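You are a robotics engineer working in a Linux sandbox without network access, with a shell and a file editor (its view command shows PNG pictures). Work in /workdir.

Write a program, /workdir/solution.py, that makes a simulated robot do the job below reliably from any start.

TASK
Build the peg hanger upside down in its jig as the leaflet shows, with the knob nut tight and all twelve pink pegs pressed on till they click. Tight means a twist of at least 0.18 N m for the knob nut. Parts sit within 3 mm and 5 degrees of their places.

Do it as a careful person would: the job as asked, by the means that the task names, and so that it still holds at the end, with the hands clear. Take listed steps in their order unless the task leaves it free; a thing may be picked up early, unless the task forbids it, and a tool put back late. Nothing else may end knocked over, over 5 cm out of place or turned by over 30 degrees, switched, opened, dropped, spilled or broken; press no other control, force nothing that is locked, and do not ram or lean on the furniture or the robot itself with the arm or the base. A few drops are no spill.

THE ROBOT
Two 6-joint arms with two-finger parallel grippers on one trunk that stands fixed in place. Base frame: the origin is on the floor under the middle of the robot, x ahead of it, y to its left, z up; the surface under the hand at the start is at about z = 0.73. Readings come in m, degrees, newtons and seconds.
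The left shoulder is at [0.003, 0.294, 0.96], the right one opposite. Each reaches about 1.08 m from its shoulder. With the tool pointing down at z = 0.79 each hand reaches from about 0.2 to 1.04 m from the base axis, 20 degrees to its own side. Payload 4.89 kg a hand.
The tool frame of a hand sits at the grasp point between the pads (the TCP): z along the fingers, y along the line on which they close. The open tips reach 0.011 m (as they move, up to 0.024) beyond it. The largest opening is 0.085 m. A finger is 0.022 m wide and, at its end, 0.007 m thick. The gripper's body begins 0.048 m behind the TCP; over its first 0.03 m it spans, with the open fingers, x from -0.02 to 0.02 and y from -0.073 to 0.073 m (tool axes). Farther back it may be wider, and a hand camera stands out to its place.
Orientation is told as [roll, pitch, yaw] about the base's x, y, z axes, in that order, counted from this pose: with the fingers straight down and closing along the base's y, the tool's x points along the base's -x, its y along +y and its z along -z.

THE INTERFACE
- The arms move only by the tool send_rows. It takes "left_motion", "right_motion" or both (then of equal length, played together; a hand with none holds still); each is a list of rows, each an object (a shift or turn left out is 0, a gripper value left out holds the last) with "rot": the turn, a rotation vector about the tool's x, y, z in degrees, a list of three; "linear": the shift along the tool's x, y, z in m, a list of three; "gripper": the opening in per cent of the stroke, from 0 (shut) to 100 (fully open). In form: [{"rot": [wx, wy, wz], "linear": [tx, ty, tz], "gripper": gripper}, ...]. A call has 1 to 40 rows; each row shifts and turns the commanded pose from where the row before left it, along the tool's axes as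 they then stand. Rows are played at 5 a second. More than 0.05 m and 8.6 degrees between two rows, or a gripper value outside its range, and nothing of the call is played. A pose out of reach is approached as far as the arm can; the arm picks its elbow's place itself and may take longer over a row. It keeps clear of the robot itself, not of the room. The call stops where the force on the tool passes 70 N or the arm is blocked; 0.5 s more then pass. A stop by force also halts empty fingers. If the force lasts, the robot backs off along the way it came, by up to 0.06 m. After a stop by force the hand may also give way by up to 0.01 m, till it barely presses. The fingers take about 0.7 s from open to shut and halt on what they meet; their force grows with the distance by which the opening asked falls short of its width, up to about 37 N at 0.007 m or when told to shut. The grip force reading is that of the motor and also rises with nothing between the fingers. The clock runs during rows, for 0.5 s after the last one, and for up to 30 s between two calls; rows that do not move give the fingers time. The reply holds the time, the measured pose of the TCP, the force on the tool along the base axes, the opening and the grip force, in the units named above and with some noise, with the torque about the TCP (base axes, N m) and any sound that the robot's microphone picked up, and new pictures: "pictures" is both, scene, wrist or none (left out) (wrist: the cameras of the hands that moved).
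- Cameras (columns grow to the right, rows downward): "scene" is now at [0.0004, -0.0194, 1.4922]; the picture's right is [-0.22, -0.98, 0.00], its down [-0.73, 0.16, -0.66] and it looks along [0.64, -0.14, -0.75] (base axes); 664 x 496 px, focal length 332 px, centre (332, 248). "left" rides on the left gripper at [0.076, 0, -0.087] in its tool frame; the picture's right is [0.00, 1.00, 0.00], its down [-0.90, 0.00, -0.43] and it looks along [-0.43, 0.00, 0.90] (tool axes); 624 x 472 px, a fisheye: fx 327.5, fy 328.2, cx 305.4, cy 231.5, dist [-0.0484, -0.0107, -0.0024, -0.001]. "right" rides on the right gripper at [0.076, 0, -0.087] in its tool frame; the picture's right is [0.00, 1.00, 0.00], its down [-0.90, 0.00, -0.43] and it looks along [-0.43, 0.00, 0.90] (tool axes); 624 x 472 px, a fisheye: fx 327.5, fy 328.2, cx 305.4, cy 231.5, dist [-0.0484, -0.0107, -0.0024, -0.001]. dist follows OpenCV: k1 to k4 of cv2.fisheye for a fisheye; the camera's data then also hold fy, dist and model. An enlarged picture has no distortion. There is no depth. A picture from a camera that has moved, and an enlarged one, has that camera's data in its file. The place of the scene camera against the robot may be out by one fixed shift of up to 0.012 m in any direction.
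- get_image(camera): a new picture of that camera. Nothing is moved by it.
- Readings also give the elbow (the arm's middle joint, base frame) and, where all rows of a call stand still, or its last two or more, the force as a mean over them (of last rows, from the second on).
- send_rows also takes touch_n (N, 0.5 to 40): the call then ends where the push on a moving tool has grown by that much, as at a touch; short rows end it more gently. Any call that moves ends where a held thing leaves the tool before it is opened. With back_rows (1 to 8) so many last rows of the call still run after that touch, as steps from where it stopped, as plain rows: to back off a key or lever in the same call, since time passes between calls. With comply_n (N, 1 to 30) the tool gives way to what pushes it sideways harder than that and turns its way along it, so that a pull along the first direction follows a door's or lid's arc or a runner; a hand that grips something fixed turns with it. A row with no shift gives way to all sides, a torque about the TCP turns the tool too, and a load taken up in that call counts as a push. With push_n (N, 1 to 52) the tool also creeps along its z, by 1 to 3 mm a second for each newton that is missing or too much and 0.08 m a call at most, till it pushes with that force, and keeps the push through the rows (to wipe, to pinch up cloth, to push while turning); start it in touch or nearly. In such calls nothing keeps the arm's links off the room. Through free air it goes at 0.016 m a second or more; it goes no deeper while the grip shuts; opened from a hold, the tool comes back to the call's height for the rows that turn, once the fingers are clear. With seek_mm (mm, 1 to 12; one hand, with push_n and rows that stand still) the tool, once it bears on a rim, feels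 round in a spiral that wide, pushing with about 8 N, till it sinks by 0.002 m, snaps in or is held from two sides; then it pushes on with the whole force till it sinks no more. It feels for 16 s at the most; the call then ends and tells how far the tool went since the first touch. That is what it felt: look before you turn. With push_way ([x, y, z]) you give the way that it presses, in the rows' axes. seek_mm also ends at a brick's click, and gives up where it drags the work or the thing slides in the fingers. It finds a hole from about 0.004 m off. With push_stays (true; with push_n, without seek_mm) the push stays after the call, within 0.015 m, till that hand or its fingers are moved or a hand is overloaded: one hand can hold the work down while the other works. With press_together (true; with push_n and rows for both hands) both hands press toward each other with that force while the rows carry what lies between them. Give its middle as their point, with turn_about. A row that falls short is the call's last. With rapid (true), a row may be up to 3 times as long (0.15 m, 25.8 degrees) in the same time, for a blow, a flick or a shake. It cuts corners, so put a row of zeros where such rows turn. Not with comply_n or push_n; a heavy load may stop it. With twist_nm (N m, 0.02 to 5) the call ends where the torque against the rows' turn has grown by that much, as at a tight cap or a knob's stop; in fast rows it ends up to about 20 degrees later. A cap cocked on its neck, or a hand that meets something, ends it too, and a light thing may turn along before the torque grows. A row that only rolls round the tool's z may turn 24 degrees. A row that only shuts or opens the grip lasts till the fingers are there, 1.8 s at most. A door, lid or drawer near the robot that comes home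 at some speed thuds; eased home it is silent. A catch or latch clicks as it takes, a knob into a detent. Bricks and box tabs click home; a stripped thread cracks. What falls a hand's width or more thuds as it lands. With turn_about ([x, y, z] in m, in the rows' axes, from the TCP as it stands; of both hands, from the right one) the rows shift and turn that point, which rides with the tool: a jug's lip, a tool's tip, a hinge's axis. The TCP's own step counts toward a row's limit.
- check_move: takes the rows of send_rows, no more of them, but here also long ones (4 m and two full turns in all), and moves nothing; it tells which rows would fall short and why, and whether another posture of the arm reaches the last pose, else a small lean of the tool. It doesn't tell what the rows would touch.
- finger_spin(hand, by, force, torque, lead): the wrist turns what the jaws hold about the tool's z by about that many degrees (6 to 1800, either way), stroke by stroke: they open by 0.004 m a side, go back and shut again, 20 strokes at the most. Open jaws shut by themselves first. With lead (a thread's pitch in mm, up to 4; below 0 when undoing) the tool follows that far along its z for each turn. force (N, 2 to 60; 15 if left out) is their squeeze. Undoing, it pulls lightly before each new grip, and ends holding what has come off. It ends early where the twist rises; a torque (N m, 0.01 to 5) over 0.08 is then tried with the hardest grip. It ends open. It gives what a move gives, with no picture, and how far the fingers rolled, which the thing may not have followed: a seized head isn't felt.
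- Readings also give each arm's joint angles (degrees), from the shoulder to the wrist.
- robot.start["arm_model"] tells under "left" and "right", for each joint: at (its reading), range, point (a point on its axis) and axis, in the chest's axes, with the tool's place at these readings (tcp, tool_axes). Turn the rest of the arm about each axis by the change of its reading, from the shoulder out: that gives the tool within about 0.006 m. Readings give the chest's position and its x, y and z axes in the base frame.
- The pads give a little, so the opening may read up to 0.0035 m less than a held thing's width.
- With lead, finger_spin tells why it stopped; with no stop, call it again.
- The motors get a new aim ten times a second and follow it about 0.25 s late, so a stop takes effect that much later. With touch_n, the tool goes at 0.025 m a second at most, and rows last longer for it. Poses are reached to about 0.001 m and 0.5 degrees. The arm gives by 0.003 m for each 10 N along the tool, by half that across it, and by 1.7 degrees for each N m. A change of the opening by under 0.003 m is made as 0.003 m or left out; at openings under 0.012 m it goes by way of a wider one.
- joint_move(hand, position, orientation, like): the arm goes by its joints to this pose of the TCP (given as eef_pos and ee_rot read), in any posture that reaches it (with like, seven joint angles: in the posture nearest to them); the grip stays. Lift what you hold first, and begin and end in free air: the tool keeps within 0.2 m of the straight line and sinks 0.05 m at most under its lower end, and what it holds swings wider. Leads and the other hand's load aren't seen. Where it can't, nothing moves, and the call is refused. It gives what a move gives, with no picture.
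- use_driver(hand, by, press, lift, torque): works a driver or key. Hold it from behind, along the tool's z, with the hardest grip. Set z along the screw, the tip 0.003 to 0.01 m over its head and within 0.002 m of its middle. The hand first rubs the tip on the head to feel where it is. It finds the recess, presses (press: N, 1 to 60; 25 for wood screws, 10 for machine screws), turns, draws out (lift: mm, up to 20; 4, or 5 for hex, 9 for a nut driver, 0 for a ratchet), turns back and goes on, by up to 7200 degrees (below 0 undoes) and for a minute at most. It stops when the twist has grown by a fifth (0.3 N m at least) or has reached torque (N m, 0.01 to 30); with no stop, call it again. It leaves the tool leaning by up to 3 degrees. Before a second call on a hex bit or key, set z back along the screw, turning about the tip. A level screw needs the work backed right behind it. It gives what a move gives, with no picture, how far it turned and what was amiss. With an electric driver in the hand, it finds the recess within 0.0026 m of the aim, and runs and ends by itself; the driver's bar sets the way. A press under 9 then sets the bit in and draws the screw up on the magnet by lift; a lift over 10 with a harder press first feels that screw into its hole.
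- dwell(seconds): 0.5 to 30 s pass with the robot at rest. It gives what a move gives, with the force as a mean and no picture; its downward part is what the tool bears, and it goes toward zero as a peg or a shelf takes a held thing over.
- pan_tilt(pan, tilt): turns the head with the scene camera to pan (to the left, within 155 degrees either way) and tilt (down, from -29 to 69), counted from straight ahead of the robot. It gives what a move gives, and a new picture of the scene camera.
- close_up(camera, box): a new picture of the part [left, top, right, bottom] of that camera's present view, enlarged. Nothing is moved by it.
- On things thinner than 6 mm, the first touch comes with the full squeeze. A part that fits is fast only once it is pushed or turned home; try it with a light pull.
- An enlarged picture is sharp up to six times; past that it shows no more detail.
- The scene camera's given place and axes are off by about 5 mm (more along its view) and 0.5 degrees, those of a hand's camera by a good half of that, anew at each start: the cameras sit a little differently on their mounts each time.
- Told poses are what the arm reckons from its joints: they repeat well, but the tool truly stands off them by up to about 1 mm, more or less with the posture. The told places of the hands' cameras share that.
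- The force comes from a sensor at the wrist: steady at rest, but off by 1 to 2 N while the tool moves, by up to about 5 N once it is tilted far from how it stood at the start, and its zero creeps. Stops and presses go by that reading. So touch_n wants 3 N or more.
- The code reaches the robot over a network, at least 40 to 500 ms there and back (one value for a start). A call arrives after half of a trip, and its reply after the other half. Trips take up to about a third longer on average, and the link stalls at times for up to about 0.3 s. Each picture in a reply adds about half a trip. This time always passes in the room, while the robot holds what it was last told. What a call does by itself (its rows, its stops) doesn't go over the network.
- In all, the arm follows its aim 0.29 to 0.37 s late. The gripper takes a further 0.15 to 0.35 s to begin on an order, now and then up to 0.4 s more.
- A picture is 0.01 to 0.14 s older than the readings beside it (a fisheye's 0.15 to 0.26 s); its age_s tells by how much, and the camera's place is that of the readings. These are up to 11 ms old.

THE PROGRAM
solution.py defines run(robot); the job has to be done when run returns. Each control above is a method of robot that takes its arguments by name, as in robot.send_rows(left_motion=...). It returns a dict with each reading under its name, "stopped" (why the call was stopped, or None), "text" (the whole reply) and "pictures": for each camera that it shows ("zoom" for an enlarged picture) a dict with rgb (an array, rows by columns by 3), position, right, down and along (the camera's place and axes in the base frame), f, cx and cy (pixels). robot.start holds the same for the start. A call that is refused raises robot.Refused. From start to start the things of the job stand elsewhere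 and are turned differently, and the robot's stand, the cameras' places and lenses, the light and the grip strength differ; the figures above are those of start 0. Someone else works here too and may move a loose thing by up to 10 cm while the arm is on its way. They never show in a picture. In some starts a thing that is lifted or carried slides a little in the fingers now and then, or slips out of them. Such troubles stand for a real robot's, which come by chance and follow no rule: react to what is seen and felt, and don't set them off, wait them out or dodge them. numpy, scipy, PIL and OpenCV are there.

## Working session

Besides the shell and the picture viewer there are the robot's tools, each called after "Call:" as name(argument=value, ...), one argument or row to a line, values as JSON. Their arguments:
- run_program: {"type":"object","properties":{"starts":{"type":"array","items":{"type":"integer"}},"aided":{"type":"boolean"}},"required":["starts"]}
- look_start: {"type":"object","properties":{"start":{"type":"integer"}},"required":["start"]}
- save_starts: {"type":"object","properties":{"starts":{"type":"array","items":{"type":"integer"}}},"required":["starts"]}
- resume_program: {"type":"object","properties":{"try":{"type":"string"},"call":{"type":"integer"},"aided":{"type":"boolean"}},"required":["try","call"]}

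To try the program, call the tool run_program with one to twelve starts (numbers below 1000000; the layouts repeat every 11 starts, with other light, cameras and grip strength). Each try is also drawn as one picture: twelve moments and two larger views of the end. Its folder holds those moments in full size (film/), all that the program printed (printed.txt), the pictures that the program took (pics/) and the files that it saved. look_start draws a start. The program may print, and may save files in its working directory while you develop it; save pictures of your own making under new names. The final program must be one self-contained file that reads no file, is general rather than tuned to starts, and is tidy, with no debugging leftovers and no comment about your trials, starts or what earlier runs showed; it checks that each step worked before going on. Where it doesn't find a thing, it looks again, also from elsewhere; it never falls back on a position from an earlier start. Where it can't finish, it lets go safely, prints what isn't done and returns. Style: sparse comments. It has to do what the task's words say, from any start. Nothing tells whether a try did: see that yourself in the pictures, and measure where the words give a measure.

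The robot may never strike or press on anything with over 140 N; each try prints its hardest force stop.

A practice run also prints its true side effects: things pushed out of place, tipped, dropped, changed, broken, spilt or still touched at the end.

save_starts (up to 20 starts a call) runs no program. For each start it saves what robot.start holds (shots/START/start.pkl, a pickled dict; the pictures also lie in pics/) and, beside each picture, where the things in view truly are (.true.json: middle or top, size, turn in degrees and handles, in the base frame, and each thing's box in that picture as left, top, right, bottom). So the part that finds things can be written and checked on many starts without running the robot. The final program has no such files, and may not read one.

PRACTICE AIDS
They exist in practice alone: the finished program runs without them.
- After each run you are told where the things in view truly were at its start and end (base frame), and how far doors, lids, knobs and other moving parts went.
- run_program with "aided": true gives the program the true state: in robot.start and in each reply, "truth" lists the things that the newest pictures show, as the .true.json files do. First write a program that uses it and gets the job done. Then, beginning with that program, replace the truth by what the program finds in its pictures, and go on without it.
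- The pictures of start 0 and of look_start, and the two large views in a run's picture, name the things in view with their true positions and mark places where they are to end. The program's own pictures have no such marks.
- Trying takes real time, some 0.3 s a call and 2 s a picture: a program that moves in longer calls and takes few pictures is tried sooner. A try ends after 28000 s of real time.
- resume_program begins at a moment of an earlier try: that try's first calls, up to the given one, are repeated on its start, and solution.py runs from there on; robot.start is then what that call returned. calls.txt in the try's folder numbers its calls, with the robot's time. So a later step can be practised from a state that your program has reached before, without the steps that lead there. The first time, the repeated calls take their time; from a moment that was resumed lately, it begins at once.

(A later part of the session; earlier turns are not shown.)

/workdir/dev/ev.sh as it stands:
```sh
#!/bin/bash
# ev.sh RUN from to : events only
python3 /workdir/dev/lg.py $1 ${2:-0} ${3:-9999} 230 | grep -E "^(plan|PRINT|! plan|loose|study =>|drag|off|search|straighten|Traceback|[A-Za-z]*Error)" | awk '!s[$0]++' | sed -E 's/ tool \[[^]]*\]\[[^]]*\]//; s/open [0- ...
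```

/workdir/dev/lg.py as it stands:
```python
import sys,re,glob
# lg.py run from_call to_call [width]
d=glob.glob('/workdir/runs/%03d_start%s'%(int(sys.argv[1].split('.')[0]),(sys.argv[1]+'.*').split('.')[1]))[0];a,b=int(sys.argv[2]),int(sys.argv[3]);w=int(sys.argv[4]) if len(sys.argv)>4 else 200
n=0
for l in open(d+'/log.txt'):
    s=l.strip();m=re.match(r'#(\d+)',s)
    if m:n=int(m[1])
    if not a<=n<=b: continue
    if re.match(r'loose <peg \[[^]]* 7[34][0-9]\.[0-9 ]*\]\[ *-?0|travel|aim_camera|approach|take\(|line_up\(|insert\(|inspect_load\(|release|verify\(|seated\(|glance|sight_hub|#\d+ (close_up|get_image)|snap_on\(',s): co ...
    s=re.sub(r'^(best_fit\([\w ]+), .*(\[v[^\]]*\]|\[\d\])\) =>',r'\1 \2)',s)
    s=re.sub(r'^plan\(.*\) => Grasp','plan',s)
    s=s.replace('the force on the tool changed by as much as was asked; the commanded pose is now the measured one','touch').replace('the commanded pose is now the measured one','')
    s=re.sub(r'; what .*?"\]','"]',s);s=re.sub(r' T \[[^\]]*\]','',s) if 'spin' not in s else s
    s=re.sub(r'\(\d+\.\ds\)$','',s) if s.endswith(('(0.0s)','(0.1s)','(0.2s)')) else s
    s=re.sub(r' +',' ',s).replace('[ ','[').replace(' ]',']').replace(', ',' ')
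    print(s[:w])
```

Call:
run_program(
  starts=[45,46,47,48,49,50,51,52,53,54,55],
)

```text
start 45: the program ran to its end; ended at 1014 s after 404 calls; force stops 0; side effects: none; picture: runs/032_start45/film.png
truly, at the start (base frame, m): hanger arm middle [0.393, 0.079, 0.739], turned -2.0 degrees; hanger arm middle [0.467, 0.023, 0.739], turned 5.0 degrees; hanger arm middle [0.436, 0.213, 0.739], turned 19.0 degrees; hanger arm middle [0.702, 0.051, 0.739], turned 21.0 degrees; hanger arm middle [0.588, 0.143, 0.739], turned 10.0 degrees; hanger arm middle [0.65, 0.223, 0.739], turned -29.0 degrees; hub cover middle [0.382, -0.293, 0.738], turned -86.0 degrees; knob nut middle [0.435, -0.49, 0.738], turned -67.0 degrees; hanger peg middle [0.5, -0.343, 0.771], turned -90.0 degrees; hanger peg middle [0.5, -0.389, 0.771], turned -90.0 degrees; hanger peg middle [0.5, -0.435, 0.771], turned -90.0 degrees; hanger peg middle [0.5, -0.481, 0.771], turned -90.0 degrees; hanger peg middle [0.57, -0.343, 0.771], turned -90.0 degrees; hanger peg middle [0.57, -0.389, 0.771], turned -90.0 degrees; hanger peg middle [0.57, -0.435, 0.771], turned -90.0 degrees; hanger peg middle [0.57, -0.481, 0.771], turned -90.0 degrees
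truly, at the end (base frame, m): hanger arm middle [0.594, -0.183, 0.819], turned -29.0 degrees; hanger arm middle [0.521, -0.055, 0.819], turned 90.0 degrees; hanger arm middle [0.594, -0.097, 0.819], turned 30.0 degrees; hanger arm middle [0.52, -0.225, 0.819], turned -90.0 degrees; hanger arm middle [0.447, -0.182, 0.819], turned -150.0 degrees; hanger arm middle [0.447, -0.097, 0.819], turned 150.0 degrees; hub cover middle [0.52, -0.14, 0.83], turned -54.0 degrees; knob nut middle [0.52, -0.14, 0.847], turned -56.0 degrees; hanger peg middle [0.521, -0.052, 0.853], turned -90.0 degrees; hanger peg middle [0.597, -0.096, 0.853], turned 30.0 degrees; hanger peg middle [0.52, -0.001, 0.853], turned -90.0 degrees; hanger peg middle [0.401, -0.208, 0.853], turned 30.0 degrees; hanger peg middle [0.444, -0.096, 0.853], turned -30.0 degrees; hanger peg middle [0.597, -0.184, 0.853], turned -30.0 degrees; hanger peg middle [0.401, -0.071, 0.853], turned -30.0 degrees; hanger peg middle [0.64, -0.209, 0.853], turned 150.0 degrees
[43 130s] Trying again: the arm is not where it was.
[403 1007s] The hanger is built.
[404 1014s] end, cpu 92

start 46: the program ran to its end; ended at 1419 s after 586 calls; force stops 0; side effects: none; picture: runs/032_start46/film.png
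truly, at the start (base frame, m): hanger arm middle [0.414, 0.019, 0.739], turned 3.0 degrees; hanger arm middle [0.429, 0.121, 0.739], turned -24.0 degrees; hanger arm middle [0.385, 0.213, 0.739], turned 8.0 degrees; hanger arm middle [0.662, 0.061, 0.739], turned 10.0 degrees; hanger arm middle [0.636, 0.106, 0.739], turned 0.0 degrees; hanger arm middle [0.614, 0.163, 0.739], turned 16.0 degrees; hub cover middle [0.383, -0.334, 0.738], turned -117.0 degrees; knob nut middle [0.43, -0.486, 0.738], turned -95.0 degrees; hanger peg middle [0.5, -0.343, 0.771], turned -90.0 degrees; hanger peg middle [0.5, -0.389, 0.771], turned -90.0 degrees; hanger peg middle [0.5, -0.435, 0.771], turned -90.0 degrees; hanger peg middle [0.5, -0.481, 0.771], turned -90.0 degrees; hanger peg middle [0.57, -0.343, 0.771], turned -90.0 degrees; hanger peg middle [0.57, -0.389, 0.771], turned -90.0 degrees; hanger peg middle [0.57, -0.435, 0.771], turned -90.0 degrees; hanger peg middle [0.57, -0.481, 0.771], turned -90.0 degrees
truly, at the end (base frame, m): hanger arm middle [0.594, -0.098, 0.819], turned 30.0 degrees; hanger arm middle [0.594, -0.183, 0.819], turned -29.0 degrees; hanger arm middle [0.52, -0.225, 0.819], turned -89.0 degrees; hanger arm middle [0.447, -0.183, 0.819], turned -149.0 degrees; hanger arm middle [0.52, -0.055, 0.819], turned 90.0 degrees; hanger arm middle [0.447, -0.098, 0.819], turned 150.0 degrees; hub cover middle [0.52, -0.14, 0.83], turned -98.0 degrees; knob nut middle [0.52, -0.14, 0.847], turned -87.0 degrees; hanger peg middle [0.52, -0.052, 0.853], turned -89.0 degrees; hanger peg middle [0.597, -0.096, 0.853], turned 31.0 degrees; hanger peg middle [0.52, -0.002, 0.853], turned -88.0 degrees; hanger peg middle [0.64, -0.209, 0.853], turned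 -30.0 degrees; hanger peg middle [0.444, -0.096, 0.853], turned -30.0 degrees; hanger peg middle [0.597, -0.184, 0.853], turned -30.0 degrees; hanger peg middle [0.401, -0.071, 0.853], turned -30.0 degrees; hanger peg middle [0.401, -0.209, 0.853], turned 30.0 degrees
[48 145s] Trying again: the arm slipped out of the fingers.
[87 235s] Trying again: the arm was not gripped.
[271 631s] Trying again: the arm is not where it was.
[585 1411s] The hanger is built.
[586 1418s] end, cpu 164

start 47: the program ran to its end; ended at 921 s after 394 calls; force stops 0; side effects: none; picture: runs/032_start47/film.png
truly, at the start (base frame, m): hanger arm middle [0.393, 0.046, 0.739], turned -6.0 degrees; hanger arm middle [0.406, 0.111, 0.739], turned 17.0 degrees; hanger arm middle [0.392, 0.2, 0.739], turned -3.0 degrees; hanger arm middle [0.668, 0.061, 0.739], turned 9.0 degrees; hanger arm middle [0.642, 0.15, 0.739], turned 3.0 degrees; hanger arm middle [0.568, 0.223, 0.739], turned 24.0 degrees; hub cover middle [0.402, -0.303, 0.738], turned -82.0 degrees; knob nut middle [0.34, -0.497, 0.738], turned -56.0 degrees; hanger peg middle [0.5, -0.343, 0.771], turned -90.0 degrees; hanger peg middle [0.5, -0.389, 0.771], turned -90.0 degrees; hanger peg middle [0.5, -0.435, 0.771], turned -90.0 degrees; hanger peg middle [0.5, -0.481, 0.771], turned -90.0 degrees; hanger peg middle [0.57, -0.343, 0.771], turned -90.0 degrees; hanger peg middle [0.57, -0.389, 0.771], turned -90.0 degrees; hanger peg middle [0.57, -0.435, 0.771], turned -90.0 degrees; hanger peg middle [0.57, -0.481, 0.771], turned -90.0 degrees
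truly, at the end (base frame, m): hanger arm middle [0.594, -0.182, 0.819], turned -30.0 degrees; hanger arm middle [0.52, -0.225, 0.819], turned -89.0 degrees; hanger arm middle [0.594, -0.098, 0.819], turned 30.0 degrees; hanger arm middle [0.52, -0.055, 0.819], turned 90.0 degrees; hanger arm middle [0.447, -0.182, 0.819], turned -149.0 degrees; hanger arm middle [0.447, -0.097, 0.819], turned 150.0 degrees; hub cover middle [0.521, -0.139, 0.83], turned -39.0 degrees; knob nut middle [0.52, -0.14, 0.847], turned -24.0 degrees; hanger peg middle [0.52, -0.052, 0.853], turned -90.0 degrees; hanger peg middle [0.597, -0.096, 0.853], turned 30.0 degrees; hanger peg middle [0.52, -0.002, 0.853], turned -90.0 degrees; hanger peg middle [0.64, -0.209, 0.853], turned -30.0 degrees; hanger peg middle [0.444, -0.096, 0.853], turned -30.0 degrees; hanger peg middle [0.597, -0.184, 0.853], turned -30.0 degrees; hanger peg middle [0.401, -0.071, 0.853], turned -30.0 degrees; hanger peg middle [0.401, -0.21, 0.853], turned 31.0 degrees
[100 218s] Trying again: the arm slipped out of the fingers.
[357 864s] Trying again: the peg slipped out of the fingers.
[393 914s] The hanger is built.
[394 921s] end, cpu 70

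start 48: the program ran to its end; ended at 728 s after 261 calls; force stops 0; side effects: none; picture: runs/032_start48/film.png
truly, at the start (base frame, m): hanger arm middle [0.563, -0.023, 0.739], turned 0.0 degrees; hanger arm middle [0.463, 0.051, 0.739], turned 5.0 degrees; hanger arm middle [0.452, 0.184, 0.739], turned 1.0 degrees; hanger arm middle [0.727, 0.0, 0.739], turned 1.0 degrees; hanger arm middle [0.64, 0.064, 0.739], turned -5.0 degrees; hanger arm middle [0.609, 0.187, 0.739], turned 8.0 degrees; hub cover middle [0.452, -0.374, 0.738], turned -84.0 degrees; knob nut middle [0.441, -0.516, 0.738], turned -58.0 degrees; hanger peg middle [0.55, -0.393, 0.771], turned -90.0 degrees; hanger peg middle [0.55, -0.439, 0.771], turned -90.0 degrees; hanger peg middle [0.55, -0.485, 0.771], turned -90.0 degrees; hanger peg middle [0.55, -0.531, 0.771], turned -90.0 degrees; hanger peg middle [0.62, -0.393, 0.771], turned -90.0 degrees; hanger peg middle [0.62, -0.439, 0.771], turned -90.0 degrees; hanger peg middle [0.62, -0.485, 0.771], turned -90.0 degrees; hanger peg middle [0.62, -0.531, 0.771], turned -90.0 degrees
truly, at the end (base frame, m): hanger arm middle [0.497, -0.148, 0.819], turned 150.0 degrees; hanger arm middle [0.644, -0.148, 0.819], turned 30.0 degrees; hanger arm middle [0.497, -0.233, 0.819], turned -150.0 degrees; hanger arm middle [0.571, -0.275, 0.819], turned -90.0 degrees; hanger arm middle [0.644, -0.233, 0.819], turned -30.0 degrees; hanger arm middle [0.596, 0.215, 0.739], turned 13.0 degrees; hub cover middle [0.452, -0.374, 0.738], turned -84.0 degrees; knob nut middle [0.441, -0.516, 0.738], turned -58.0 degrees; hanger peg middle [0.55, -0.393, 0.771], turned -90.0 degrees; hanger peg middle [0.55, -0.439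, 0.771], turned -90.0 degrees; hanger peg middle [0.55, -0.485, 0.771], turned -90.0 degrees; hanger peg middle [0.55, -0.531, 0.771], turned -90.0 degrees; hanger peg middle [0.62, -0.393, 0.771], turned -90.0 degrees; hanger peg middle [0.62, -0.439, 0.771], turned -90.0 degrees; hanger peg middle [0.62, -0.485, 0.771], turned -90.0 degrees; hanger peg middle [0.62, -0.531, 0.771], turned -90.0 degrees
[87 223s] Trying again: the arm slipped out of the fingers.
[124 333s] Trying again: the arm is not where it was.
[161 446s] Trying again: no way was found to take the arm.
[167 461s] Trying again: no way was found to take the arm.
[174 481s] Trying again: no way was found to take the arm.
[180 492s] Trying again: no way was found to take the arm.
[187 514s] Trying again: no way was found to take the arm.
[193 529s] Trying again: no way was found to take the arm.
[200 548s] Trying again: no way was found to take the arm.
[207 572s] Trying again: no way was found to take the arm.
[213 586s] Trying again: no way was found to take the arm.
[220 606s] Trying again: no way was found to take the arm.
[227 629s] Trying again: no way was found to take the arm.
[233 644s] Trying again: no way was found to take the arm.
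[240 663s] Trying again: no way was found to take the arm.
[247 686s] Trying again: no way was found to take the arm.
[253 701s] Trying again: no way was found to take the arm.
[260 720s] Trying again: no way was found to take the arm.
[260 720s] Not finished: too many tries with the arm failed. Left to do: fit 1 x arm, fit 1 x cover, fit 1 x knob nut, fit 12 x peg, tighten the knob nut.
[261 727s] end, cpu 69

start 49: the program ran to its end; ended at 964 s after 384 calls; force stops 0; side effects: none; picture: runs/032_start49/film.png
truly, at the start (base frame, m): hanger arm middle [0.398, 0.006, 0.739], turned 14.0 degrees; hanger arm middle [0.422, 0.081, 0.739], turned -5.0 degrees; hanger arm middle [0.403, 0.166, 0.739], turned -31.0 degrees; hanger arm middle [0.659, 0.045, 0.739], turned 24.0 degrees; hanger arm middle [0.685, 0.133, 0.739], turned -1.0 degrees; hanger arm middle [0.569, 0.202, 0.739], turned -8.0 degrees; hub cover middle [0.386, -0.36, 0.738], turned -97.0 degrees; knob nut middle [0.396, -0.451, 0.738], turned -82.0 degrees; hanger peg middle [0.5, -0.343, 0.771], turned -90.0 degrees; hanger peg middle [0.5, -0.389, 0.771], turned -90.0 degrees; hanger peg middle [0.5, -0.435, 0.771], turned -90.0 degrees; hanger peg middle [0.5, -0.481, 0.771], turned -90.0 degrees; hanger peg middle [0.57, -0.343, 0.771], turned -90.0 degrees; hanger peg middle [0.57, -0.389, 0.771], turned -90.0 degrees; hanger peg middle [0.57, -0.435, 0.771], turned -90.0 degrees; hanger peg middle [0.57, -0.481, 0.771], turned -90.0 degrees
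truly, at the end (base frame, m): hanger arm middle [0.52, -0.055, 0.819], turned 90.0 degrees; hanger arm middle [0.593, -0.183, 0.819], turned -29.0 degrees; hanger arm middle [0.594, -0.098, 0.819], turned 30.0 degrees; hanger arm middle [0.52, -0.225, 0.819], turned -89.0 degrees; hanger arm middle [0.447, -0.182, 0.819], turned -149.0 degrees; hanger arm middle [0.446, -0.097, 0.819], turned 151.0 degrees; hub cover middle [0.52, -0.14, 0.83], turned -53.0 degrees; knob nut middle [0.52, -0.14, 0.847], turned -57.0 degrees; hanger peg middle [0.52, -0.052, 0.853], turned -90.0 degrees; hanger peg middle [0.597, -0.096, 0.853], turned 30.0 degrees; hanger peg middle [0.52, -0.002, 0.853], turned -90.0 degrees; hanger peg middle [0.64, -0.209, 0.853], turned -30.0 degrees; hanger peg middle [0.443, -0.096, 0.853], turned -29.0 degrees; hanger peg middle [0.596, -0.184, 0.853], turned -30.0 degrees; hanger peg middle [0.4, -0.071, 0.853], turned -30.0 degrees; hanger peg middle [0.401, -0.209, 0.853], turned 30.0 degrees
[74 196s] Trying again: the arm slipped out of the fingers.
[383 957s] The hanger is built.
[384 964s] end, cpu 87

start 50: the program ran to its end; ended at 1195 s after 415 calls; force stops 0; side effects: none; picture: runs/032_start50/film.png
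truly, at the start (base frame, m): hanger arm middle [0.385, -0.01, 0.739], turned -4.0 degrees; hanger arm middle [0.379, 0.076, 0.739], turned 15.0 degrees; hanger arm middle [0.426, 0.226, 0.739], turned 10.0 degrees; hanger arm middle [0.686, 0.026, 0.739], turned -7.0 degrees; hanger arm middle [0.551, 0.096, 0.739], turned -10.0 degrees; hanger arm middle [0.685, 0.15, 0.739], turned -7.0 degrees; hub cover middle [0.37, -0.344, 0.738], turned -88.0 degrees; knob nut middle [0.377, -0.457, 0.738], turned -114.0 degrees; hanger peg middle [0.5, -0.343, 0.771], turned -90.0 degrees; hanger peg middle [0.5, -0.389, 0.771], turned -90.0 degrees; hanger peg middle [0.5, -0.435, 0.771], turned -90.0 degrees; hanger peg middle [0.5, -0.481, 0.771], turned -90.0 degrees; hanger peg middle [0.57, -0.343, 0.771], turned -90.0 degrees; hanger peg middle [0.57, -0.389, 0.771], turned -90.0 degrees; hanger peg middle [0.57, -0.435, 0.771], turned -90.0 degrees; hanger peg middle [0.57, -0.481, 0.771], turned -90.0 degrees
truly, at the end (base frame, m): hanger arm middle [0.447, -0.097, 0.819], turned 150.0 degrees; hanger arm middle [0.594, -0.097, 0.819], turned 30.0 degrees; hanger arm middle [0.521, -0.055, 0.819], turned 90.0 degrees; hanger arm middle [0.52, -0.225, 0.819], turned -90.0 degrees; hanger arm middle [0.594, -0.183, 0.819], turned -30.0 degrees; hanger arm middle [0.447, -0.182, 0.819], turned -149.0 degrees; hub cover middle [0.521, -0.14, 0.83], turned -82.0 degrees; knob nut middle [0.52, -0.14, 0.847], turned -86.0 degrees; hanger peg middle [0.521, -0.052, 0.853], turned -90.0 degrees; hanger peg middle [0.597, -0.096, 0.853], turned 30.0 degrees; hanger peg middle [0.52, -0.002, 0.853], turned -88.0 degrees; hanger peg middle [0.641, -0.209, 0.853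], turned -30.0 degrees; hanger peg middle [0.445, -0.096, 0.853], turned -30.0 degrees; hanger peg middle [0.597, -0.184, 0.853], turned -30.0 degrees; hanger peg middle [0.401, -0.071, 0.853], turned -30.0 degrees; hanger peg middle [0.521, -0.278, 0.853], turned -90.0 degrees
[327 981s] Trying again: the peg slipped out of the fingers.
[414 1188s] The hanger is built.
[415 1195s] end, cpu 106

start 51: the program ran to its end; ended at 1089 s after 378 calls; force stops 0; side effects: none; picture: runs/032_start51/film.png
truly, at the start (base frame, m): hanger arm middle [0.409, 0.059, 0.739], turned 1.0 degrees; hanger arm middle [0.403, 0.142, 0.739], turned -1.0 degrees; hanger arm middle [0.397, 0.194, 0.739], turned -1.0 degrees; hanger arm middle [0.567, 0.068, 0.739], turned -13.0 degrees; hanger arm middle [0.611, 0.129, 0.739], turned 7.0 degrees; hanger arm middle [0.556, 0.201, 0.739], turned -24.0 degrees; hub cover middle [0.419, -0.31, 0.738], turned -99.0 degrees; knob nut middle [0.339, -0.472, 0.738], turned -88.0 degrees; hanger peg middle [0.5, -0.343, 0.771], turned -90.0 degrees; hanger peg middle [0.5, -0.389, 0.771], turned -90.0 degrees; hanger peg middle [0.5, -0.435, 0.771], turned -90.0 degrees; hanger peg middle [0.5, -0.481, 0.771], turned -90.0 degrees; hanger peg middle [0.57, -0.343, 0.771], turned -90.0 degrees; hanger peg middle [0.57, -0.389, 0.771], turned -90.0 degrees; hanger peg middle [0.57, -0.435, 0.771], turned -90.0 degrees; hanger peg middle [0.57, -0.481, 0.771], turned -90.0 degrees
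truly, at the end (base frame, m): hanger arm middle [0.594, -0.183, 0.819], turned -29.0 degrees; hanger arm middle [0.594, -0.098, 0.819], turned 30.0 degrees; hanger arm middle [0.521, -0.055, 0.819], turned 90.0 degrees; hanger arm middle [0.447, -0.097, 0.819], turned 150.0 degrees; hanger arm middle [0.52, -0.225, 0.819], turned -89.0 degrees; hanger arm middle [0.447, -0.182, 0.819], turned -149.0 degrees; hub cover middle [0.52, -0.14, 0.83], turned -66.0 degrees; knob nut middle [0.52, -0.14, 0.847], turned -56.0 degrees; hanger peg middle [0.521, -0.052, 0.853], turned -89.0 degrees; hanger peg middle [0.597, -0.096, 0.853], turned 30.0 degrees; hanger peg middle [0.52, -0.002, 0.853], turned -90.0 degrees; hanger peg middle [0.64, -0.209, 0.853], turned -30.0 degrees; hanger peg middle [0.444, -0.096, 0.853], turned -30.0 degrees; hanger peg middle [0.596, -0.184, 0.853], turned -29.0 degrees; hanger peg middle [0.401, -0.071, 0.853], turned -30.0 degrees; hanger peg middle [0.401, -0.209, 0.853], turned 30.0 degrees
[377 1080s] The hanger is built.
[378 1088s] end, cpu 70

start 52: the program ran to its end; ended at 928 s after 370 calls; force stops 0; side effects: none; picture: runs/032_start52/film.png
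truly, at the start (base frame, m): hanger arm middle [0.381, 0.047, 0.739], turned 11.0 degrees; hanger arm middle [0.386, 0.141, 0.739], turned 6.0 degrees; hanger arm middle [0.466, 0.231, 0.739], turned -2.0 degrees; hanger arm middle [0.653, 0.064, 0.739], turned 19.0 degrees; hanger arm middle [0.599, 0.144, 0.739], turned 12.0 degrees; hanger arm middle [0.631, 0.197, 0.739], turned 2.0 degrees; hub cover middle [0.392, -0.357, 0.738], turned -86.0 degrees; knob nut middle [0.386, -0.491, 0.738], turned -87.0 degrees; hanger peg middle [0.5, -0.343, 0.771], turned -90.0 degrees; hanger peg middle [0.5, -0.389, 0.771], turned -90.0 degrees; hanger peg middle [0.5, -0.435, 0.771], turned -90.0 degrees; hanger peg middle [0.5, -0.481, 0.771], turned -90.0 degrees; hanger peg middle [0.57, -0.343, 0.771], turned -90.0 degrees; hanger peg middle [0.57, -0.389, 0.771], turned -90.0 degrees; hanger peg middle [0.57, -0.435, 0.771], turned -90.0 degrees; hanger peg middle [0.57, -0.481, 0.771], turned -90.0 degrees
truly, at the end (base frame, m): hanger arm middle [0.594, -0.183, 0.819], turned -29.0 degrees; hanger arm middle [0.594, -0.098, 0.819], turned 30.0 degrees; hanger arm middle [0.52, -0.055, 0.819], turned 90.0 degrees; hanger arm middle [0.52, -0.225, 0.819], turned -90.0 degrees; hanger arm middle [0.447, -0.183, 0.819], turned -150.0 degrees; hanger arm middle [0.447, -0.098, 0.819], turned 150.0 degrees; hub cover middle [0.52, -0.14, 0.83], turned -61.0 degrees; knob nut middle [0.52, -0.14, 0.847], turned -62.0 degrees; hanger peg middle [0.52, -0.052, 0.853], turned -89.0 degrees; hanger peg middle [0.597, -0.096, 0.853], turned 30.0 degrees; hanger peg middle [0.52, -0.002, 0.853], turned -89.0 degrees; hanger peg middle [0.64, -0.208, 0.853], turned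 -30.0 degrees; hanger peg middle [0.444, -0.096, 0.853], turned -29.0 degrees; hanger peg middle [0.597, -0.184, 0.853], turned -30.0 degrees; hanger peg middle [0.401, -0.072, 0.853], turned -30.0 degrees; hanger peg middle [0.401, -0.209, 0.853], turned 30.0 degrees
[369 920s] The hanger is built.
[370 927s] end, cpu 67

start 53: the program ran to its end; ended at 996 s after 425 calls; force stops 0; side effects: none; picture: runs/032_start53/film.png
truly, at the start (base frame, m): hanger arm middle [0.411, 0.06, 0.739], turned -9.0 degrees; hanger arm middle [0.404, 0.135, 0.739], turned 21.0 degrees; hanger arm middle [0.537, 0.234, 0.739], turned 6.0 degrees; hanger arm middle [0.581, 0.065, 0.739], turned 5.0 degrees; hanger arm middle [0.611, 0.117, 0.739], turned 7.0 degrees; hanger arm middle [0.641, 0.169, 0.739], turned -5.0 degrees; hub cover middle [0.412, -0.319, 0.738], turned -92.0 degrees; knob nut middle [0.43, -0.425, 0.738], turned -67.0 degrees; hanger peg middle [0.5, -0.343, 0.771], turned -90.0 degrees; hanger peg middle [0.5, -0.389, 0.771], turned -90.0 degrees; hanger peg middle [0.5, -0.435, 0.771], turned -90.0 degrees; hanger peg middle [0.5, -0.481, 0.771], turned -90.0 degrees; hanger peg middle [0.57, -0.343, 0.771], turned -90.0 degrees; hanger peg middle [0.57, -0.389, 0.771], turned -90.0 degrees; hanger peg middle [0.57, -0.435, 0.771], turned -90.0 degrees; hanger peg middle [0.57, -0.481, 0.771], turned -90.0 degrees
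truly, at the end (base frame, m): hanger arm middle [0.594, -0.183, 0.819], turned -29.0 degrees; hanger arm middle [0.594, -0.098, 0.819], turned 30.0 degrees; hanger arm middle [0.447, -0.098, 0.819], turned 150.0 degrees; hanger arm middle [0.52, -0.055, 0.819], turned 90.0 degrees; hanger arm middle [0.52, -0.225, 0.819], turned -89.0 degrees; hanger arm middle [0.447, -0.183, 0.819], turned -149.0 degrees; hub cover middle [0.521, -0.14, 0.83], turned -83.0 degrees; knob nut middle [0.52, -0.14, 0.847], turned -56.0 degrees; hanger peg middle [0.52, -0.052, 0.853], turned -89.0 degrees; hanger peg middle [0.597, -0.096, 0.853], turned 31.0 degrees; hanger peg middle [0.52, -0.002, 0.853], turned -90.0 degrees; hanger peg middle [0.64, -0.209, 0.853], turned -29.0 degrees; hanger peg middle [0.444, -0.096, 0.853], turned -30.0 degrees; hanger peg middle [0.596, -0.184, 0.853], turned -30.0 degrees; hanger peg middle [0.401, -0.071, 0.853], turned -30.0 degrees; hanger peg middle [0.401, -0.21, 0.853], turned 30.0 degrees
[256 674s] Trying again: the peg slipped out of the fingers.
[424 988s] The hanger is built.
[425 996s] end, cpu 76

start 54: the program ran to its end; ended at 1141 s after 463 calls; force stops 0; side effects: none; picture: runs/032_start54/film.png
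truly, at the start (base frame, m): hanger arm middle [0.417, 0.035, 0.739], turned -11.0 degrees; hanger arm middle [0.401, 0.113, 0.739], turned 20.0 degrees; hanger arm middle [0.419, 0.213, 0.739], turned -3.0 degrees; hanger arm middle [0.663, 0.038, 0.739], turned -21.0 degrees; hanger arm middle [0.632, 0.13, 0.739], turned 22.0 degrees; hanger arm middle [0.587, 0.218, 0.739], turned 29.0 degrees; hub cover middle [0.384, -0.388, 0.738], turned -79.0 degrees; knob nut middle [0.442, -0.495, 0.738], turned -62.0 degrees; hanger peg middle [0.5, -0.343, 0.771], turned -90.0 degrees; hanger peg middle [0.5, -0.389, 0.771], turned -90.0 degrees; hanger peg middle [0.5, -0.435, 0.771], turned -90.0 degrees; hanger peg middle [0.5, -0.481, 0.771], turned -90.0 degrees; hanger peg middle [0.57, -0.343, 0.771], turned -90.0 degrees; hanger peg middle [0.57, -0.389, 0.771], turned -90.0 degrees; hanger peg middle [0.57, -0.435, 0.771], turned -90.0 degrees; hanger peg middle [0.57, -0.481, 0.771], turned -90.0 degrees
truly, at the end (base frame, m): hanger arm middle [0.52, -0.056, 0.819], turned 90.0 degrees; hanger arm middle [0.594, -0.183, 0.819], turned -30.0 degrees; hanger arm middle [0.594, -0.098, 0.819], turned 30.0 degrees; hanger arm middle [0.52, -0.225, 0.819], turned -90.0 degrees; hanger arm middle [0.447, -0.182, 0.819], turned -150.0 degrees; hanger arm middle [0.447, -0.098, 0.819], turned 150.0 degrees; hub cover middle [0.52, -0.14, 0.83], turned -36.0 degrees; knob nut middle [0.52, -0.14, 0.847], turned -25.0 degrees; hanger peg middle [0.52, -0.053, 0.853], turned -90.0 degrees; hanger peg middle [0.597, -0.096, 0.853], turned 30.0 degrees; hanger peg middle [0.52, -0.003, 0.853], turned -90.0 degrees; hanger peg middle [0.64, -0.209, 0.853], turned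 149.0 degrees; hanger peg middle [0.444, -0.096, 0.853], turned -30.0 degrees; hanger peg middle [0.597, -0.184, 0.853], turned -30.0 degrees; hanger peg middle [0.4, -0.071, 0.853], turned -30.0 degrees; hanger peg middle [0.401, -0.209, 0.853], turned 29.0 degrees
[114 269s] Trying again: the arm slipped out of the fingers.
[216 623s] Trying again: the peg slipped out of the fingers.
[363 932s] Trying again: the peg slipped out of the fingers.
[462 1134s] The hanger is built.
[463 1141s] end, cpu 83

start 55: the program ran to its end; ended at 939 s after 366 calls; force stops 0; side effects: none; picture: runs/032_start55/film.png
truly, at the start (base frame, m): hanger arm middle [0.394, 0.041, 0.739], turned -21.0 degrees; hanger arm middle [0.423, 0.141, 0.739], turned -8.0 degrees; hanger arm middle [0.435, 0.232, 0.739], turned 15.0 degrees; hanger arm middle [0.573, 0.032, 0.739], turned 8.0 degrees; hanger arm middle [0.686, 0.133, 0.739], turned 23.0 degrees; hanger arm middle [0.641, 0.224, 0.739], turned 19.0 degrees; hub cover middle [0.371, -0.33, 0.738], turned -74.0 degrees; knob nut middle [0.374, -0.518, 0.738], turned -119.0 degrees; hanger peg middle [0.5, -0.343, 0.771], turned -90.0 degrees; hanger peg middle [0.5, -0.389, 0.771], turned -90.0 degrees; hanger peg middle [0.5, -0.435, 0.771], turned -90.0 degrees; hanger peg middle [0.5, -0.481, 0.771], turned -90.0 degrees; hanger peg middle [0.57, -0.343, 0.771], turned -90.0 degrees; hanger peg middle [0.57, -0.389, 0.771], turned -90.0 degrees; hanger peg middle [0.57, -0.435, 0.771], turned -90.0 degrees; hanger peg middle [0.57, -0.481, 0.771], turned -90.0 degrees
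truly, at the end (base frame, m): hanger arm middle [0.594, -0.183, 0.819], turned -29.0 degrees; hanger arm middle [0.52, -0.225, 0.819], turned -90.0 degrees; hanger arm middle [0.594, -0.098, 0.819], turned 30.0 degrees; hanger arm middle [0.52, -0.055, 0.819], turned 91.0 degrees; hanger arm middle [0.447, -0.183, 0.819], turned -150.0 degrees; hanger arm middle [0.446, -0.098, 0.819], turned 150.0 degrees; hub cover middle [0.52, -0.14, 0.83], turned -53.0 degrees; knob nut middle [0.52, -0.14, 0.847], turned -87.0 degrees; hanger peg middle [0.52, -0.052, 0.853], turned -89.0 degrees; hanger peg middle [0.597, -0.096, 0.853], turned 30.0 degrees; hanger peg middle [0.52, -0.002, 0.853], turned -90.0 degrees; hanger peg middle [0.64, -0.209, 0.853], turned -30.0 degrees; hanger peg middle [0.444, -0.096, 0.853], turned -30.0 degrees; hanger peg middle [0.597, -0.184, 0.853], turned -30.0 degrees; hanger peg middle [0.4, -0.071, 0.853], turned -29.0 degrees; hanger peg middle [0.401, -0.21, 0.853], turned 30.0 degrees
[365 932s] The hanger is built.
[366 939s] end, cpu 66
```

```bash
cd /workdir; dev/ev.sh 32.48 | head -70 | cut -c1-220; python3 dev/lg.py 32.48 120 168 220
```

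```text
loose <cover [452.6 -374.8 731.7][0.9 -0.2 46.2]>
loose <knob nut [441.3 -516.2 729.][0.3 -0. 120.2]>
loose <arm [463. 50.9 730.1][-0.2 -0. 5.1]>
loose <arm [452. 184.4 729.3][0.2 -0.3 0.5]>
loose <arm [640.6 63.5 730.][-0.2 -0. -4.8]>
loose <arm [609.2 186.5 729.6][0.2 -0. 7.5]>
loose <arm [727. -0.2 730.2][-0.2 0.1 1.5]>
loose <arm [562.8 -22.7 730.2][0. -0.3 0.5]>
plan(left <arm [727. -0.2 730.2][-0.2 0.1 1.5]> lean 0 aside [0. 0. 22.] -> seat [570.2 -275.2 809.4][0. 0. -90.]) (0.4s)
plan(left <arm [727.5 -0. 729.4][-0.2 0.2 1.4]> lean 0 aside [0. 0. 22.] -> seat [570.2 -275.2 809.4][0. 0. -90.]) 
off [-0.4 0.4 -0.5][0.7 0.4 0.2]
plan(left <arm [640.6 63.5 730.][-0.2 -0. -4.8]> lean 0 aside [0. 0. 22.] -> seat [496.6 -232.6 809.4][0. 0. -150.]) (0.3s)
plan(left <arm [640.5 63.2 729.5][-0.2 0.1 -4.7]> lean 0 aside [0. 0. 22.] -> seat [643.8 -232.7 809.4][0. 0. -30.]) 
off [1. 0.1 -0.1][-0.1 0.2 0.1]
plan(left <arm [463. 50.9 730.1][-0.2 -0. 5.1]> lean 0 aside [0. 0. 22.] -> seat [643.8 -147.7 809.4][0. 0. 30.]) (0.3s)
plan(left <arm [462.9 50.9 729.6][-0.2 0.1 5.1]> lean 0 aside [0. 0. 22.] -> seat [643.8 -147.7 809.4][0. 0. 30.]) 
off [-0.2 -0.6 -0.2][-0.4 0.2 0.1]
plan(left <arm [609.2 186.5 729.6][0.2 -0. 7.5]> lean 0 aside [0. 0. 22.] -> seat [496.6 -232.6 809.4][0. 0. -150.]) 
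plan(left <arm [609.1 186.5 729.5][0.1 0.1 7.5]> lean 0 aside [0. 0. 22.] -> seat [496.6 -232.6 809.4][0. 0. -150.]) 
PRINT Trying again: the arm slipped out of the fingers.
loose <arm [596.4 214.7 728.4][-0.1 -0.2 12.8]>
plan(left <arm [452. 184.4 729.3][0.2 -0.3 0.5]> lean 0 aside [0. 0. 22.] -> seat [496.6 -232.6 809.4][0. 0. -150.]) 
plan(left <arm [451.8 184.6 729.2][0.3 -0.2 1.]> lean 0 aside [0. 0. 22.] -> seat [496.6 -232.6 809.4][0. 0. -150.]) 
off [-0.3 0.2 -0.2][-0.2 0.2 -0.3]
plan(left <arm [562.8 -22.7 730.2][0. -0.3 0.5]> lean 15 aside [35.4 35.3 5.] -> spot [598.1 12.6 730.2][0. -0.3 0.5]) (2.2s)
plan(left <arm [563.1 -22.9 729.3][-0.2 -0.3 0.3]> lean 15 aside [25. 43.3 5.] -> spot [588.1 20.4 729.3][-0.2 -0.3 0.3]) (1.5s)
plan(left <arm [563. -23.5 729.1][-0.2 -0.1 -0.1]> lean 15 aside [25. 43.3 5.] -> spot [588. 19.8 729.1][-0.2 -0.1 -0.1]) (1.2s)
plan(left <arm [563.2 -22.9 728.9][-0.3 -0.1 0.2]> lean 15 aside [25. 43.3 5.] -> spot [588.2 20.4 728.9][-0.3 -0.1 0.2]) (1.2s)
drag(Grasp(left <arm [563.2 -22.9 728.9][-0.3 -0.1 0.2]> lean 15 aside [25. 43.3 5.] -> spot [588.2 20.4 728.9][-0.3 -0.1 0.2]))
study => 0 (1.8s)
PRINT Trying again: the arm is not where it was.
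loose <arm [571. -19.5 730.][-0.2 0.5 0.]>
plan(left <arm [571. -19.5 730.][-0.2 0.5 0.]> lean 15 aside [43.3 25. 5.] -> spot [614.4 5.5 730.][-0.2 0.5 0.]) (1.8s)
plan(left <arm [571.4 -19.1 729.][-0.1 0.1 0.1]> lean 15 aside [43.3 25. 5.] -> spot [614.8 5.9 729.][-0.1 0.1 0.1]) (1.4s)
plan(left <arm [570.9 -20. 728.7][0. 0.3 -0.4]> lean 15 aside [43.3 25. 5.] -> spot [614.2 5. 728.7][0. 0.3 -0.4]) (1.5s)
plan(left <arm [571. -18.8 728.8][-0. 0.3 0.]> lean 0 aside [43.3 25. 5.] -> spot [614.3 6.2 728.8][-0. 0.3 0.]) (1.3s)
drag(Grasp(left <arm [571. -18.8 728.8][-0. 0.3 0.]> lean 0 aside [43.3 25. 5.] -> spot [614.3 6.2 728.8][-0. 0.3 0.]))
study => 0.9168 (2.0s)
plan(left <arm [613.9 5.7 728.9][-0.3 0. -0.]> lean 0 aside [0. 0. 22.] -> seat [496.6 -147.6 809.4][0. 0. 150.]) 
plan(left <arm [614.2 5.9 729.][-0.3 -0.1 0.]> lean 0 aside [0. 0. 22.] -> seat [496.6 -147.6 809.4][0. 0. 150.]) 
off [-0.9 -0.3 -0.1][-0.2 -0.2 -0.1]
! plan Setback('no way was found to take the arm')
PRINT Trying again: no way was found to take the arm.
PRINT Not finished: too many tries with the arm failed. Left to do: fit 1 x arm fit 1 x cover fit 1 x knob nut fit 12 x peg tighten the knob nut.
PRINT end cpu 69
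#121 l 7 t 330.1 [0.5311 0.0705 0.8427] [17.7 -0.4 -162.3] F [-1.56 0.65 0.23] w 0.0 23.3
#123 l 8 t 333.4 [0.4711 0.0201 0.8165] [14.8 24.0 -156.5] F [-1.73 0.52 0.44] w 0.0 22.9
best_fit(arm [v120 v122 v124]) [-0.02749 [582.2 20.1 739.1][89.5 -3.4 3.1]] (1.2s)
best_fit(arm [v120 v122 v124]) [0 [588.3 16.6 728.9][-0.3 -0.1 0.1]] (0.4s)
study => 0 (1.8s)
! drag Setback('the arm is not where it was')
! fit_part Setback('the arm is not where it was')
PRINT Trying again: the arm is not where it was.
recover([6])
let_go(left)
#125 l 1 t 337.3 [0.4711 0.0201 0.8166] [14.8 24.0 -156.5] F [-1.89 0.63 0.42] w 0.0099 0.0
survey([471. 20.2 729.4])
#126 l 20 t 342.4 [0.5529 -0.0399 0.965] [-9.6 4.6 -92.1] F [-0.75 0.34 -0.24] w 0.0099 0.1
#128 l 8 t 345.9 [0.4295 0.0331 0.9694] [0.7 -0.4 -89.9] F [-0.46 0.2 -0.19] w 0.0099 0.1
#130 l 8 t 349.3 [0.4156 -0.1018 0.9537] [8.4 14.5 -87.5] F [-0.41 -0.72 0.04] w 0.0099 0.2
lying_fits([v127 v129 v131] arm [471. 20.2 729.4])
best_fit(arm [v127 v129 v131]) [0.8792 [570.9 -20.4 730.6][-7.1 0.4 0.]] (1.4s)
best_fit(arm [v127 v129 v131]) [0.8694 [571. -19.5 730.][-0.2 0.5 0.]] (0.3s)
lying_fits => [[0.8694 [571. -19.5 730.][-0.2 0.5 0.]]] (1.8s)
loose <cover [452.6 -374.8 731.7][0.9 -0.2 46.2]>
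loose <knob nut [441.3 -516.2 729.][0.3 -0. 120.2]>
loose <arm [596.4 214.7 728.4][-0.1 -0.2 12.8]>
loose <arm [571. -19.5 730.][-0.2 0.5 0.]>
fit_part([<arm [570.2 -105.2 809.4][0. 0. 90.]> <arm [496.6 -147.6 809.4][0. 0. 150.]>])
choose([<arm [570.2 -105.2 809.4][0. 0. 90.]> <arm [496.6 -147.6 809.4][0. 0. 150.]>])
plan(left <arm [571. -19.5 730.][-0.2 0.5 0.]> tool [616.3 -21.6 767.2][-0. 15. 60.] lean 15 open 0 aside [43.3 25. 5.] -> spot [614.4 5.5 730.][-0.2 0.5 0.]) (1.8s)
choose => Grasp(left <arm [571. -19.5 730.][-0.2 0.5 0.]> tool [616.3 -21.6 767.2][-0. 15. 60.] lean 15 open 0 aside [43.3 25. 5.] -> spot [614.4 5.5 730.][-0.2 0.5 0.]) (1.8s)
#132 l 29 t 360.7 [0.6602 0.0035 0.8121] [-0.2 14.7 60.0] F [-0.83 0.65 -0.02] w 0.0 23.0
best_fit(arm [v133]) [0.943 [571.4 -19.1 729.][-0.1 0.1 0.1]] 
plan(left <arm [571.4 -19.1 729.][-0.1 0.1 0.1]> tool [571.5 -21. 766.6][0. -15. -90.] lean 15 open 0 aside [43.3 25. 5.] -> spot [614.8 5.9 729.][-0.1 0.1 0.1]) (1.4s)
#134 l 24 t 368.8 [0.6155 0.0045 0.8118] [0.2 -15.1 -90.2] F [-0.6 1.38 -0.36] w 0.0 23.2
best_fit(arm [v135]) [0.914 [570.9 -20. 728.7][0. 0.3 -0.4]] 
plan(left <arm [570.9 -20. 728.7][0. 0.3 -0.4]> tool [616.1 -22.5 766.1][-0. 15. 60.] lean 15 open 0 aside [43.3 25. 5.] -> spot [614.2 5. 728.7][0. 0.3 -0.4]) (1.5s)
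#136 l 24 t 376.9 [0.6598 0.0027 0.8106] [0.1 14.8 59.8] F [-1.37 1.01 -0.15] w 0.0 23.5
best_fit(arm [v137]) [0.9477 [571. -18.8 728.8][-0. 0.3 0.]] 
plan(left <arm [571. -18.8 728.8][-0. 0.3 0.]> tool [524.8 -18.3 765.3][0. 0. -75.] lean 0 open 0 aside [43.3 25. 5.] -> spot [614.3 6.2 728.8][-0. 0.3 0.]) (1.3s)
#138 l 23 t 384.6 [0.5687 0.007 0.8101] [-0.1 0.1 -74.8] F [-0.19 0.09 -0.27] w 0.0 23.8
drag(Grasp(left <arm [571. -18.8 728.8][-0. 0.3 0.]> tool [524.8 -18.3 765.3][0. 0. -75.] lean 0 open 0 aside [43.3 25. 5.] -> spot [614.3 6.2 728.8][-0. 0.3 0.]))
#139 l 1 t 385.9 [0.5683 0.0066 0.8001] [-0.1 0.1 -74.8] F [-0.4 -0.1 0.3] w 0.0 23.4
#140 l 20 {'touch_n': 4} t 390.9 [0.5254 -0.0185 0.7656] [-0.1 0.1 -74.8] F [-0.1 0.3 0.8] w 0.0 23.1 STOP ["stopped in row 20 (left hand): the force on the tool changed by as much as was asked; the commanded pose now li
#141 l 16 {'push_n': 8 'push_way': [-0.0 0.0 1.0] 'touch_n': 14} t 395.2 [0.5681 0.0061 0.7652] [-0.1 0.0 -74.8] F [-2.8 -1.1 8.3] w 0.0 18.8
#142 l 8 t 398.1 [0.5685 0.0074 0.8064] [0.0 0.0 -75.3] F [-0.5 0.3 -0.6] w 0.0 23.1
study(<arm [614.3 6.2 728.8][-0. 0.3 0.]>)
#143 l 18 t 402.8 [0.6245 -0.0074 0.8516] [-3.2 -9.4 -165.5] F [-0.8 -0.13 -0.1] w 0.0 23.3
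#145 l 7 t 405.8 [0.5665 0.057 0.8443] [16.4 -2.7 -163.3] F [-0.99 0.85 0.06] w 0.0 23.3
#147 l 8 t 409.1 [0.5001 0.0138 0.8182] [16.9 22.1 -156.7] F [-1.24 -0.01 -0.09] w 0.0 23.4
best_fit(arm [v144 v146 v148]) [0.9171 [613.9 5.6 728.9][-1.2 -0.1 -0.]] (1.4s)
best_fit(arm [v144 v146 v148]) [0.9168 [613.9 5.7 728.9][-0.3 0. -0.]] (0.4s)
study => 0.9168 (2.0s)
fit_part([<arm [570.2 -105.2 809.4][0. 0. 90.]> <arm [496.6 -147.6 809.4][0. 0. 150.]>])
choose([<arm [570.2 -105.2 809.4][0. 0. 90.]> <arm [496.6 -147.6 809.4][0. 0. 150.]>])
plan(left <arm [613.9 5.7 728.9][-0.3 0. -0.]> tool [667.9 5.8 754.7][-0.3 0. -0.] lean 0 open 0.034 aside [0. 0. 22.] -> seat [496.6 -147.6 809.4][0. 0. 150.]) 
choose => Grasp(left <arm [613.9 5.7 728.9][-0.3 0. -0.]> tool [667.9 5.8 754.7][-0.3 0. -0.] lean 0 open 0.034 aside [0. 0. 22.] -> seat [496.6 -147.6 809.4][0. 0. 150.]) 
#149 l 27 t 418.8 [0.6681 0.0058 0.8166] [0.0 0.0 0.1] F [-0.33 -0.47 -0.46] w 0.0341 0.1
best_fit(arm [v150]) [0.9478 [614.2 5.9 729.][-0.3 -0.1 0.]] 
plan(left <arm [614.2 5.9 729.][-0.3 -0.1 0.]> tool [668.2 6. 754.7][-0.3 0. 0.] lean 0 open 0.034 aside [0. 0. 22.] -> seat [496.6 -147.6 809.4][0. 0. 150.]) 
seize(Grasp(left <arm [614.2 5.9 729.][-0.3 -0.1 0.]> tool [668.2 6. 754.7][-0.3 0. 0.] lean 0 open 0.034 aside [0. 0. 22.] -> seat [496.6 -147.6 809.4][0. 0. 150.]))
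#151 l 1 t 420.8 [0.668 0.0058 0.8069] [-0.1 0.0 0.1] F [-0.7 0.2 -0.3] w 0.0341 0.0
#152 l 8 {'touch_n': 6} t 424.2 [0.6681 0.0056 0.7549] [0.0 0.0 0.1] F [-0.5 -0.1 -0.4] w 0.0341 0.1
#153 l 1 t 425.8 [0.668 0.0056 0.755] [-0.1 0.0 0.1] F [-0.53 -0.21 -0.17] w 0.0161 28.4
#154 l 6 {'touch_n': 18} t 428.1 [0.6684 0.0056 0.7765] [0.0 0.0 0.1] F [-0.5 -0.1 -1.3] w 0.0161 28.9
#155 l 32 t 435.6 [0.4504 -0.1207 0.8626] [0.1 0.1 149.9] F [-0.54 -0.29 -0.62] w 0.0161 28.2
best_fit(arm [v156]) [0.9283 [496.6 -147.5 834.5][0.2 -1.2 149.8]] (0.3s)
load <arm [53.5 -0.1 28.4][-179.9 1.3 -179.9]> moved [0.2 -0.1 -2.1][0.1 -1.2 -0.1]
line_up => [449.7 -120.7 836.5][-179.9 -1.3 -30.] (0.4s)
#157 l 2 t 438.1 [0.4497 -0.1203 0.8559] [-0.2 1.1 149.9] F [-0.7 0.7 -0.5] w 0.0161 28.5
#158 l 12 {'touch_n': 5} t 441.6 [0.4502 -0.121 0.8353] [-0.2 1.8 149.9] F [-2.5 1.1 6.8] w 0.0161 28.7
#159 l 1 t 443.6 [0.4503 -0.1209 0.8353] [-0.2 1.7 149.9] F [-0.67 -0.23 -0.02] w 0.026 0.1
#160 l 5 t 445.8 [0.4505 -0.1208 0.8827] [-0.1 1.2 149.9] F [-0.78 0.06 -0.8] w 0.026 0.1
examine(left <arm [496.6 -147.6 809.4][0. 0. 150.]>)
best_fit(arm [v161]) [0.9431 [497.5 -147.8 809.3][-0.2 -0.2 149.9]] 
examine => [497.5 -147.8 809.3][-0.2 -0.2 149.9] 
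off [-0.9 -0.3 -0.1][-0.2 -0.2 -0.1]
fit_part([<arm [570.2 -105.2 809.4][0. 0. 90.]>])
choose([<arm [570.2 -105.2 809.4][0. 0. 90.]>])
! plan Setback('no way was found to take the arm')
! choose Setback('no way was found to take the arm')
! approach Setback('no way was found to take the arm')
! fit_part Setback('no way was found to take the arm')
PRINT Trying again: no way was found to take the arm.
recover([6])
let_go(left)
survey([450.4 -120.7 729.4])
#162 l 22 t 452.7 [0.5175 -0.1344 0.9699] [-4.7 -0.6 -90.8] F [-0.62 0.22 -0.42] w 0.026 0.2
#164 l 8 t 456.0 [0.3757 -0.1463 0.9692] [6.6 0.5 -88.7] F [-0.58 0.23 -0.28] w 0.026 0.0
#166 l 17 t 461.1 [0.5036 -0.2028 0.9656] [9.1 3.4 1.7] F [-0.04 -0.82 -0.44] w 0.026 0.0
loose <cover [452.6 -374.8 731.7][0.9 -0.2 46.2]>
loose <knob nut [441.3 -516.2 729.][0.3 -0. 120.2]>
loose <arm [596.4 214.7 728.4][-0.1 -0.2 12.8]>
fit_part([<arm [570.2 -105.2 809.4][0. 0. 90.]>])
choose([<arm [570.2 -105.2 809.4][0. 0. 90.]>])
! plan Setback('no way was found to take the arm')
! choose Setback('no way was found to take the arm')
! approach Setback('no way was found to take the arm')
! fit_part Setback('no way was found to take the arm')
PRINT Trying again: no way was found to take the arm.
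recover([6])
let_go(left)
survey([503.5 -202.7 729.4])
park(left)
#168 l 23 t 468.5 [0.4205 0.3999 1.13] [0.1 0.2 -0.3] F [-0.76 0.34 -0.37] w 0.026 0.0
```

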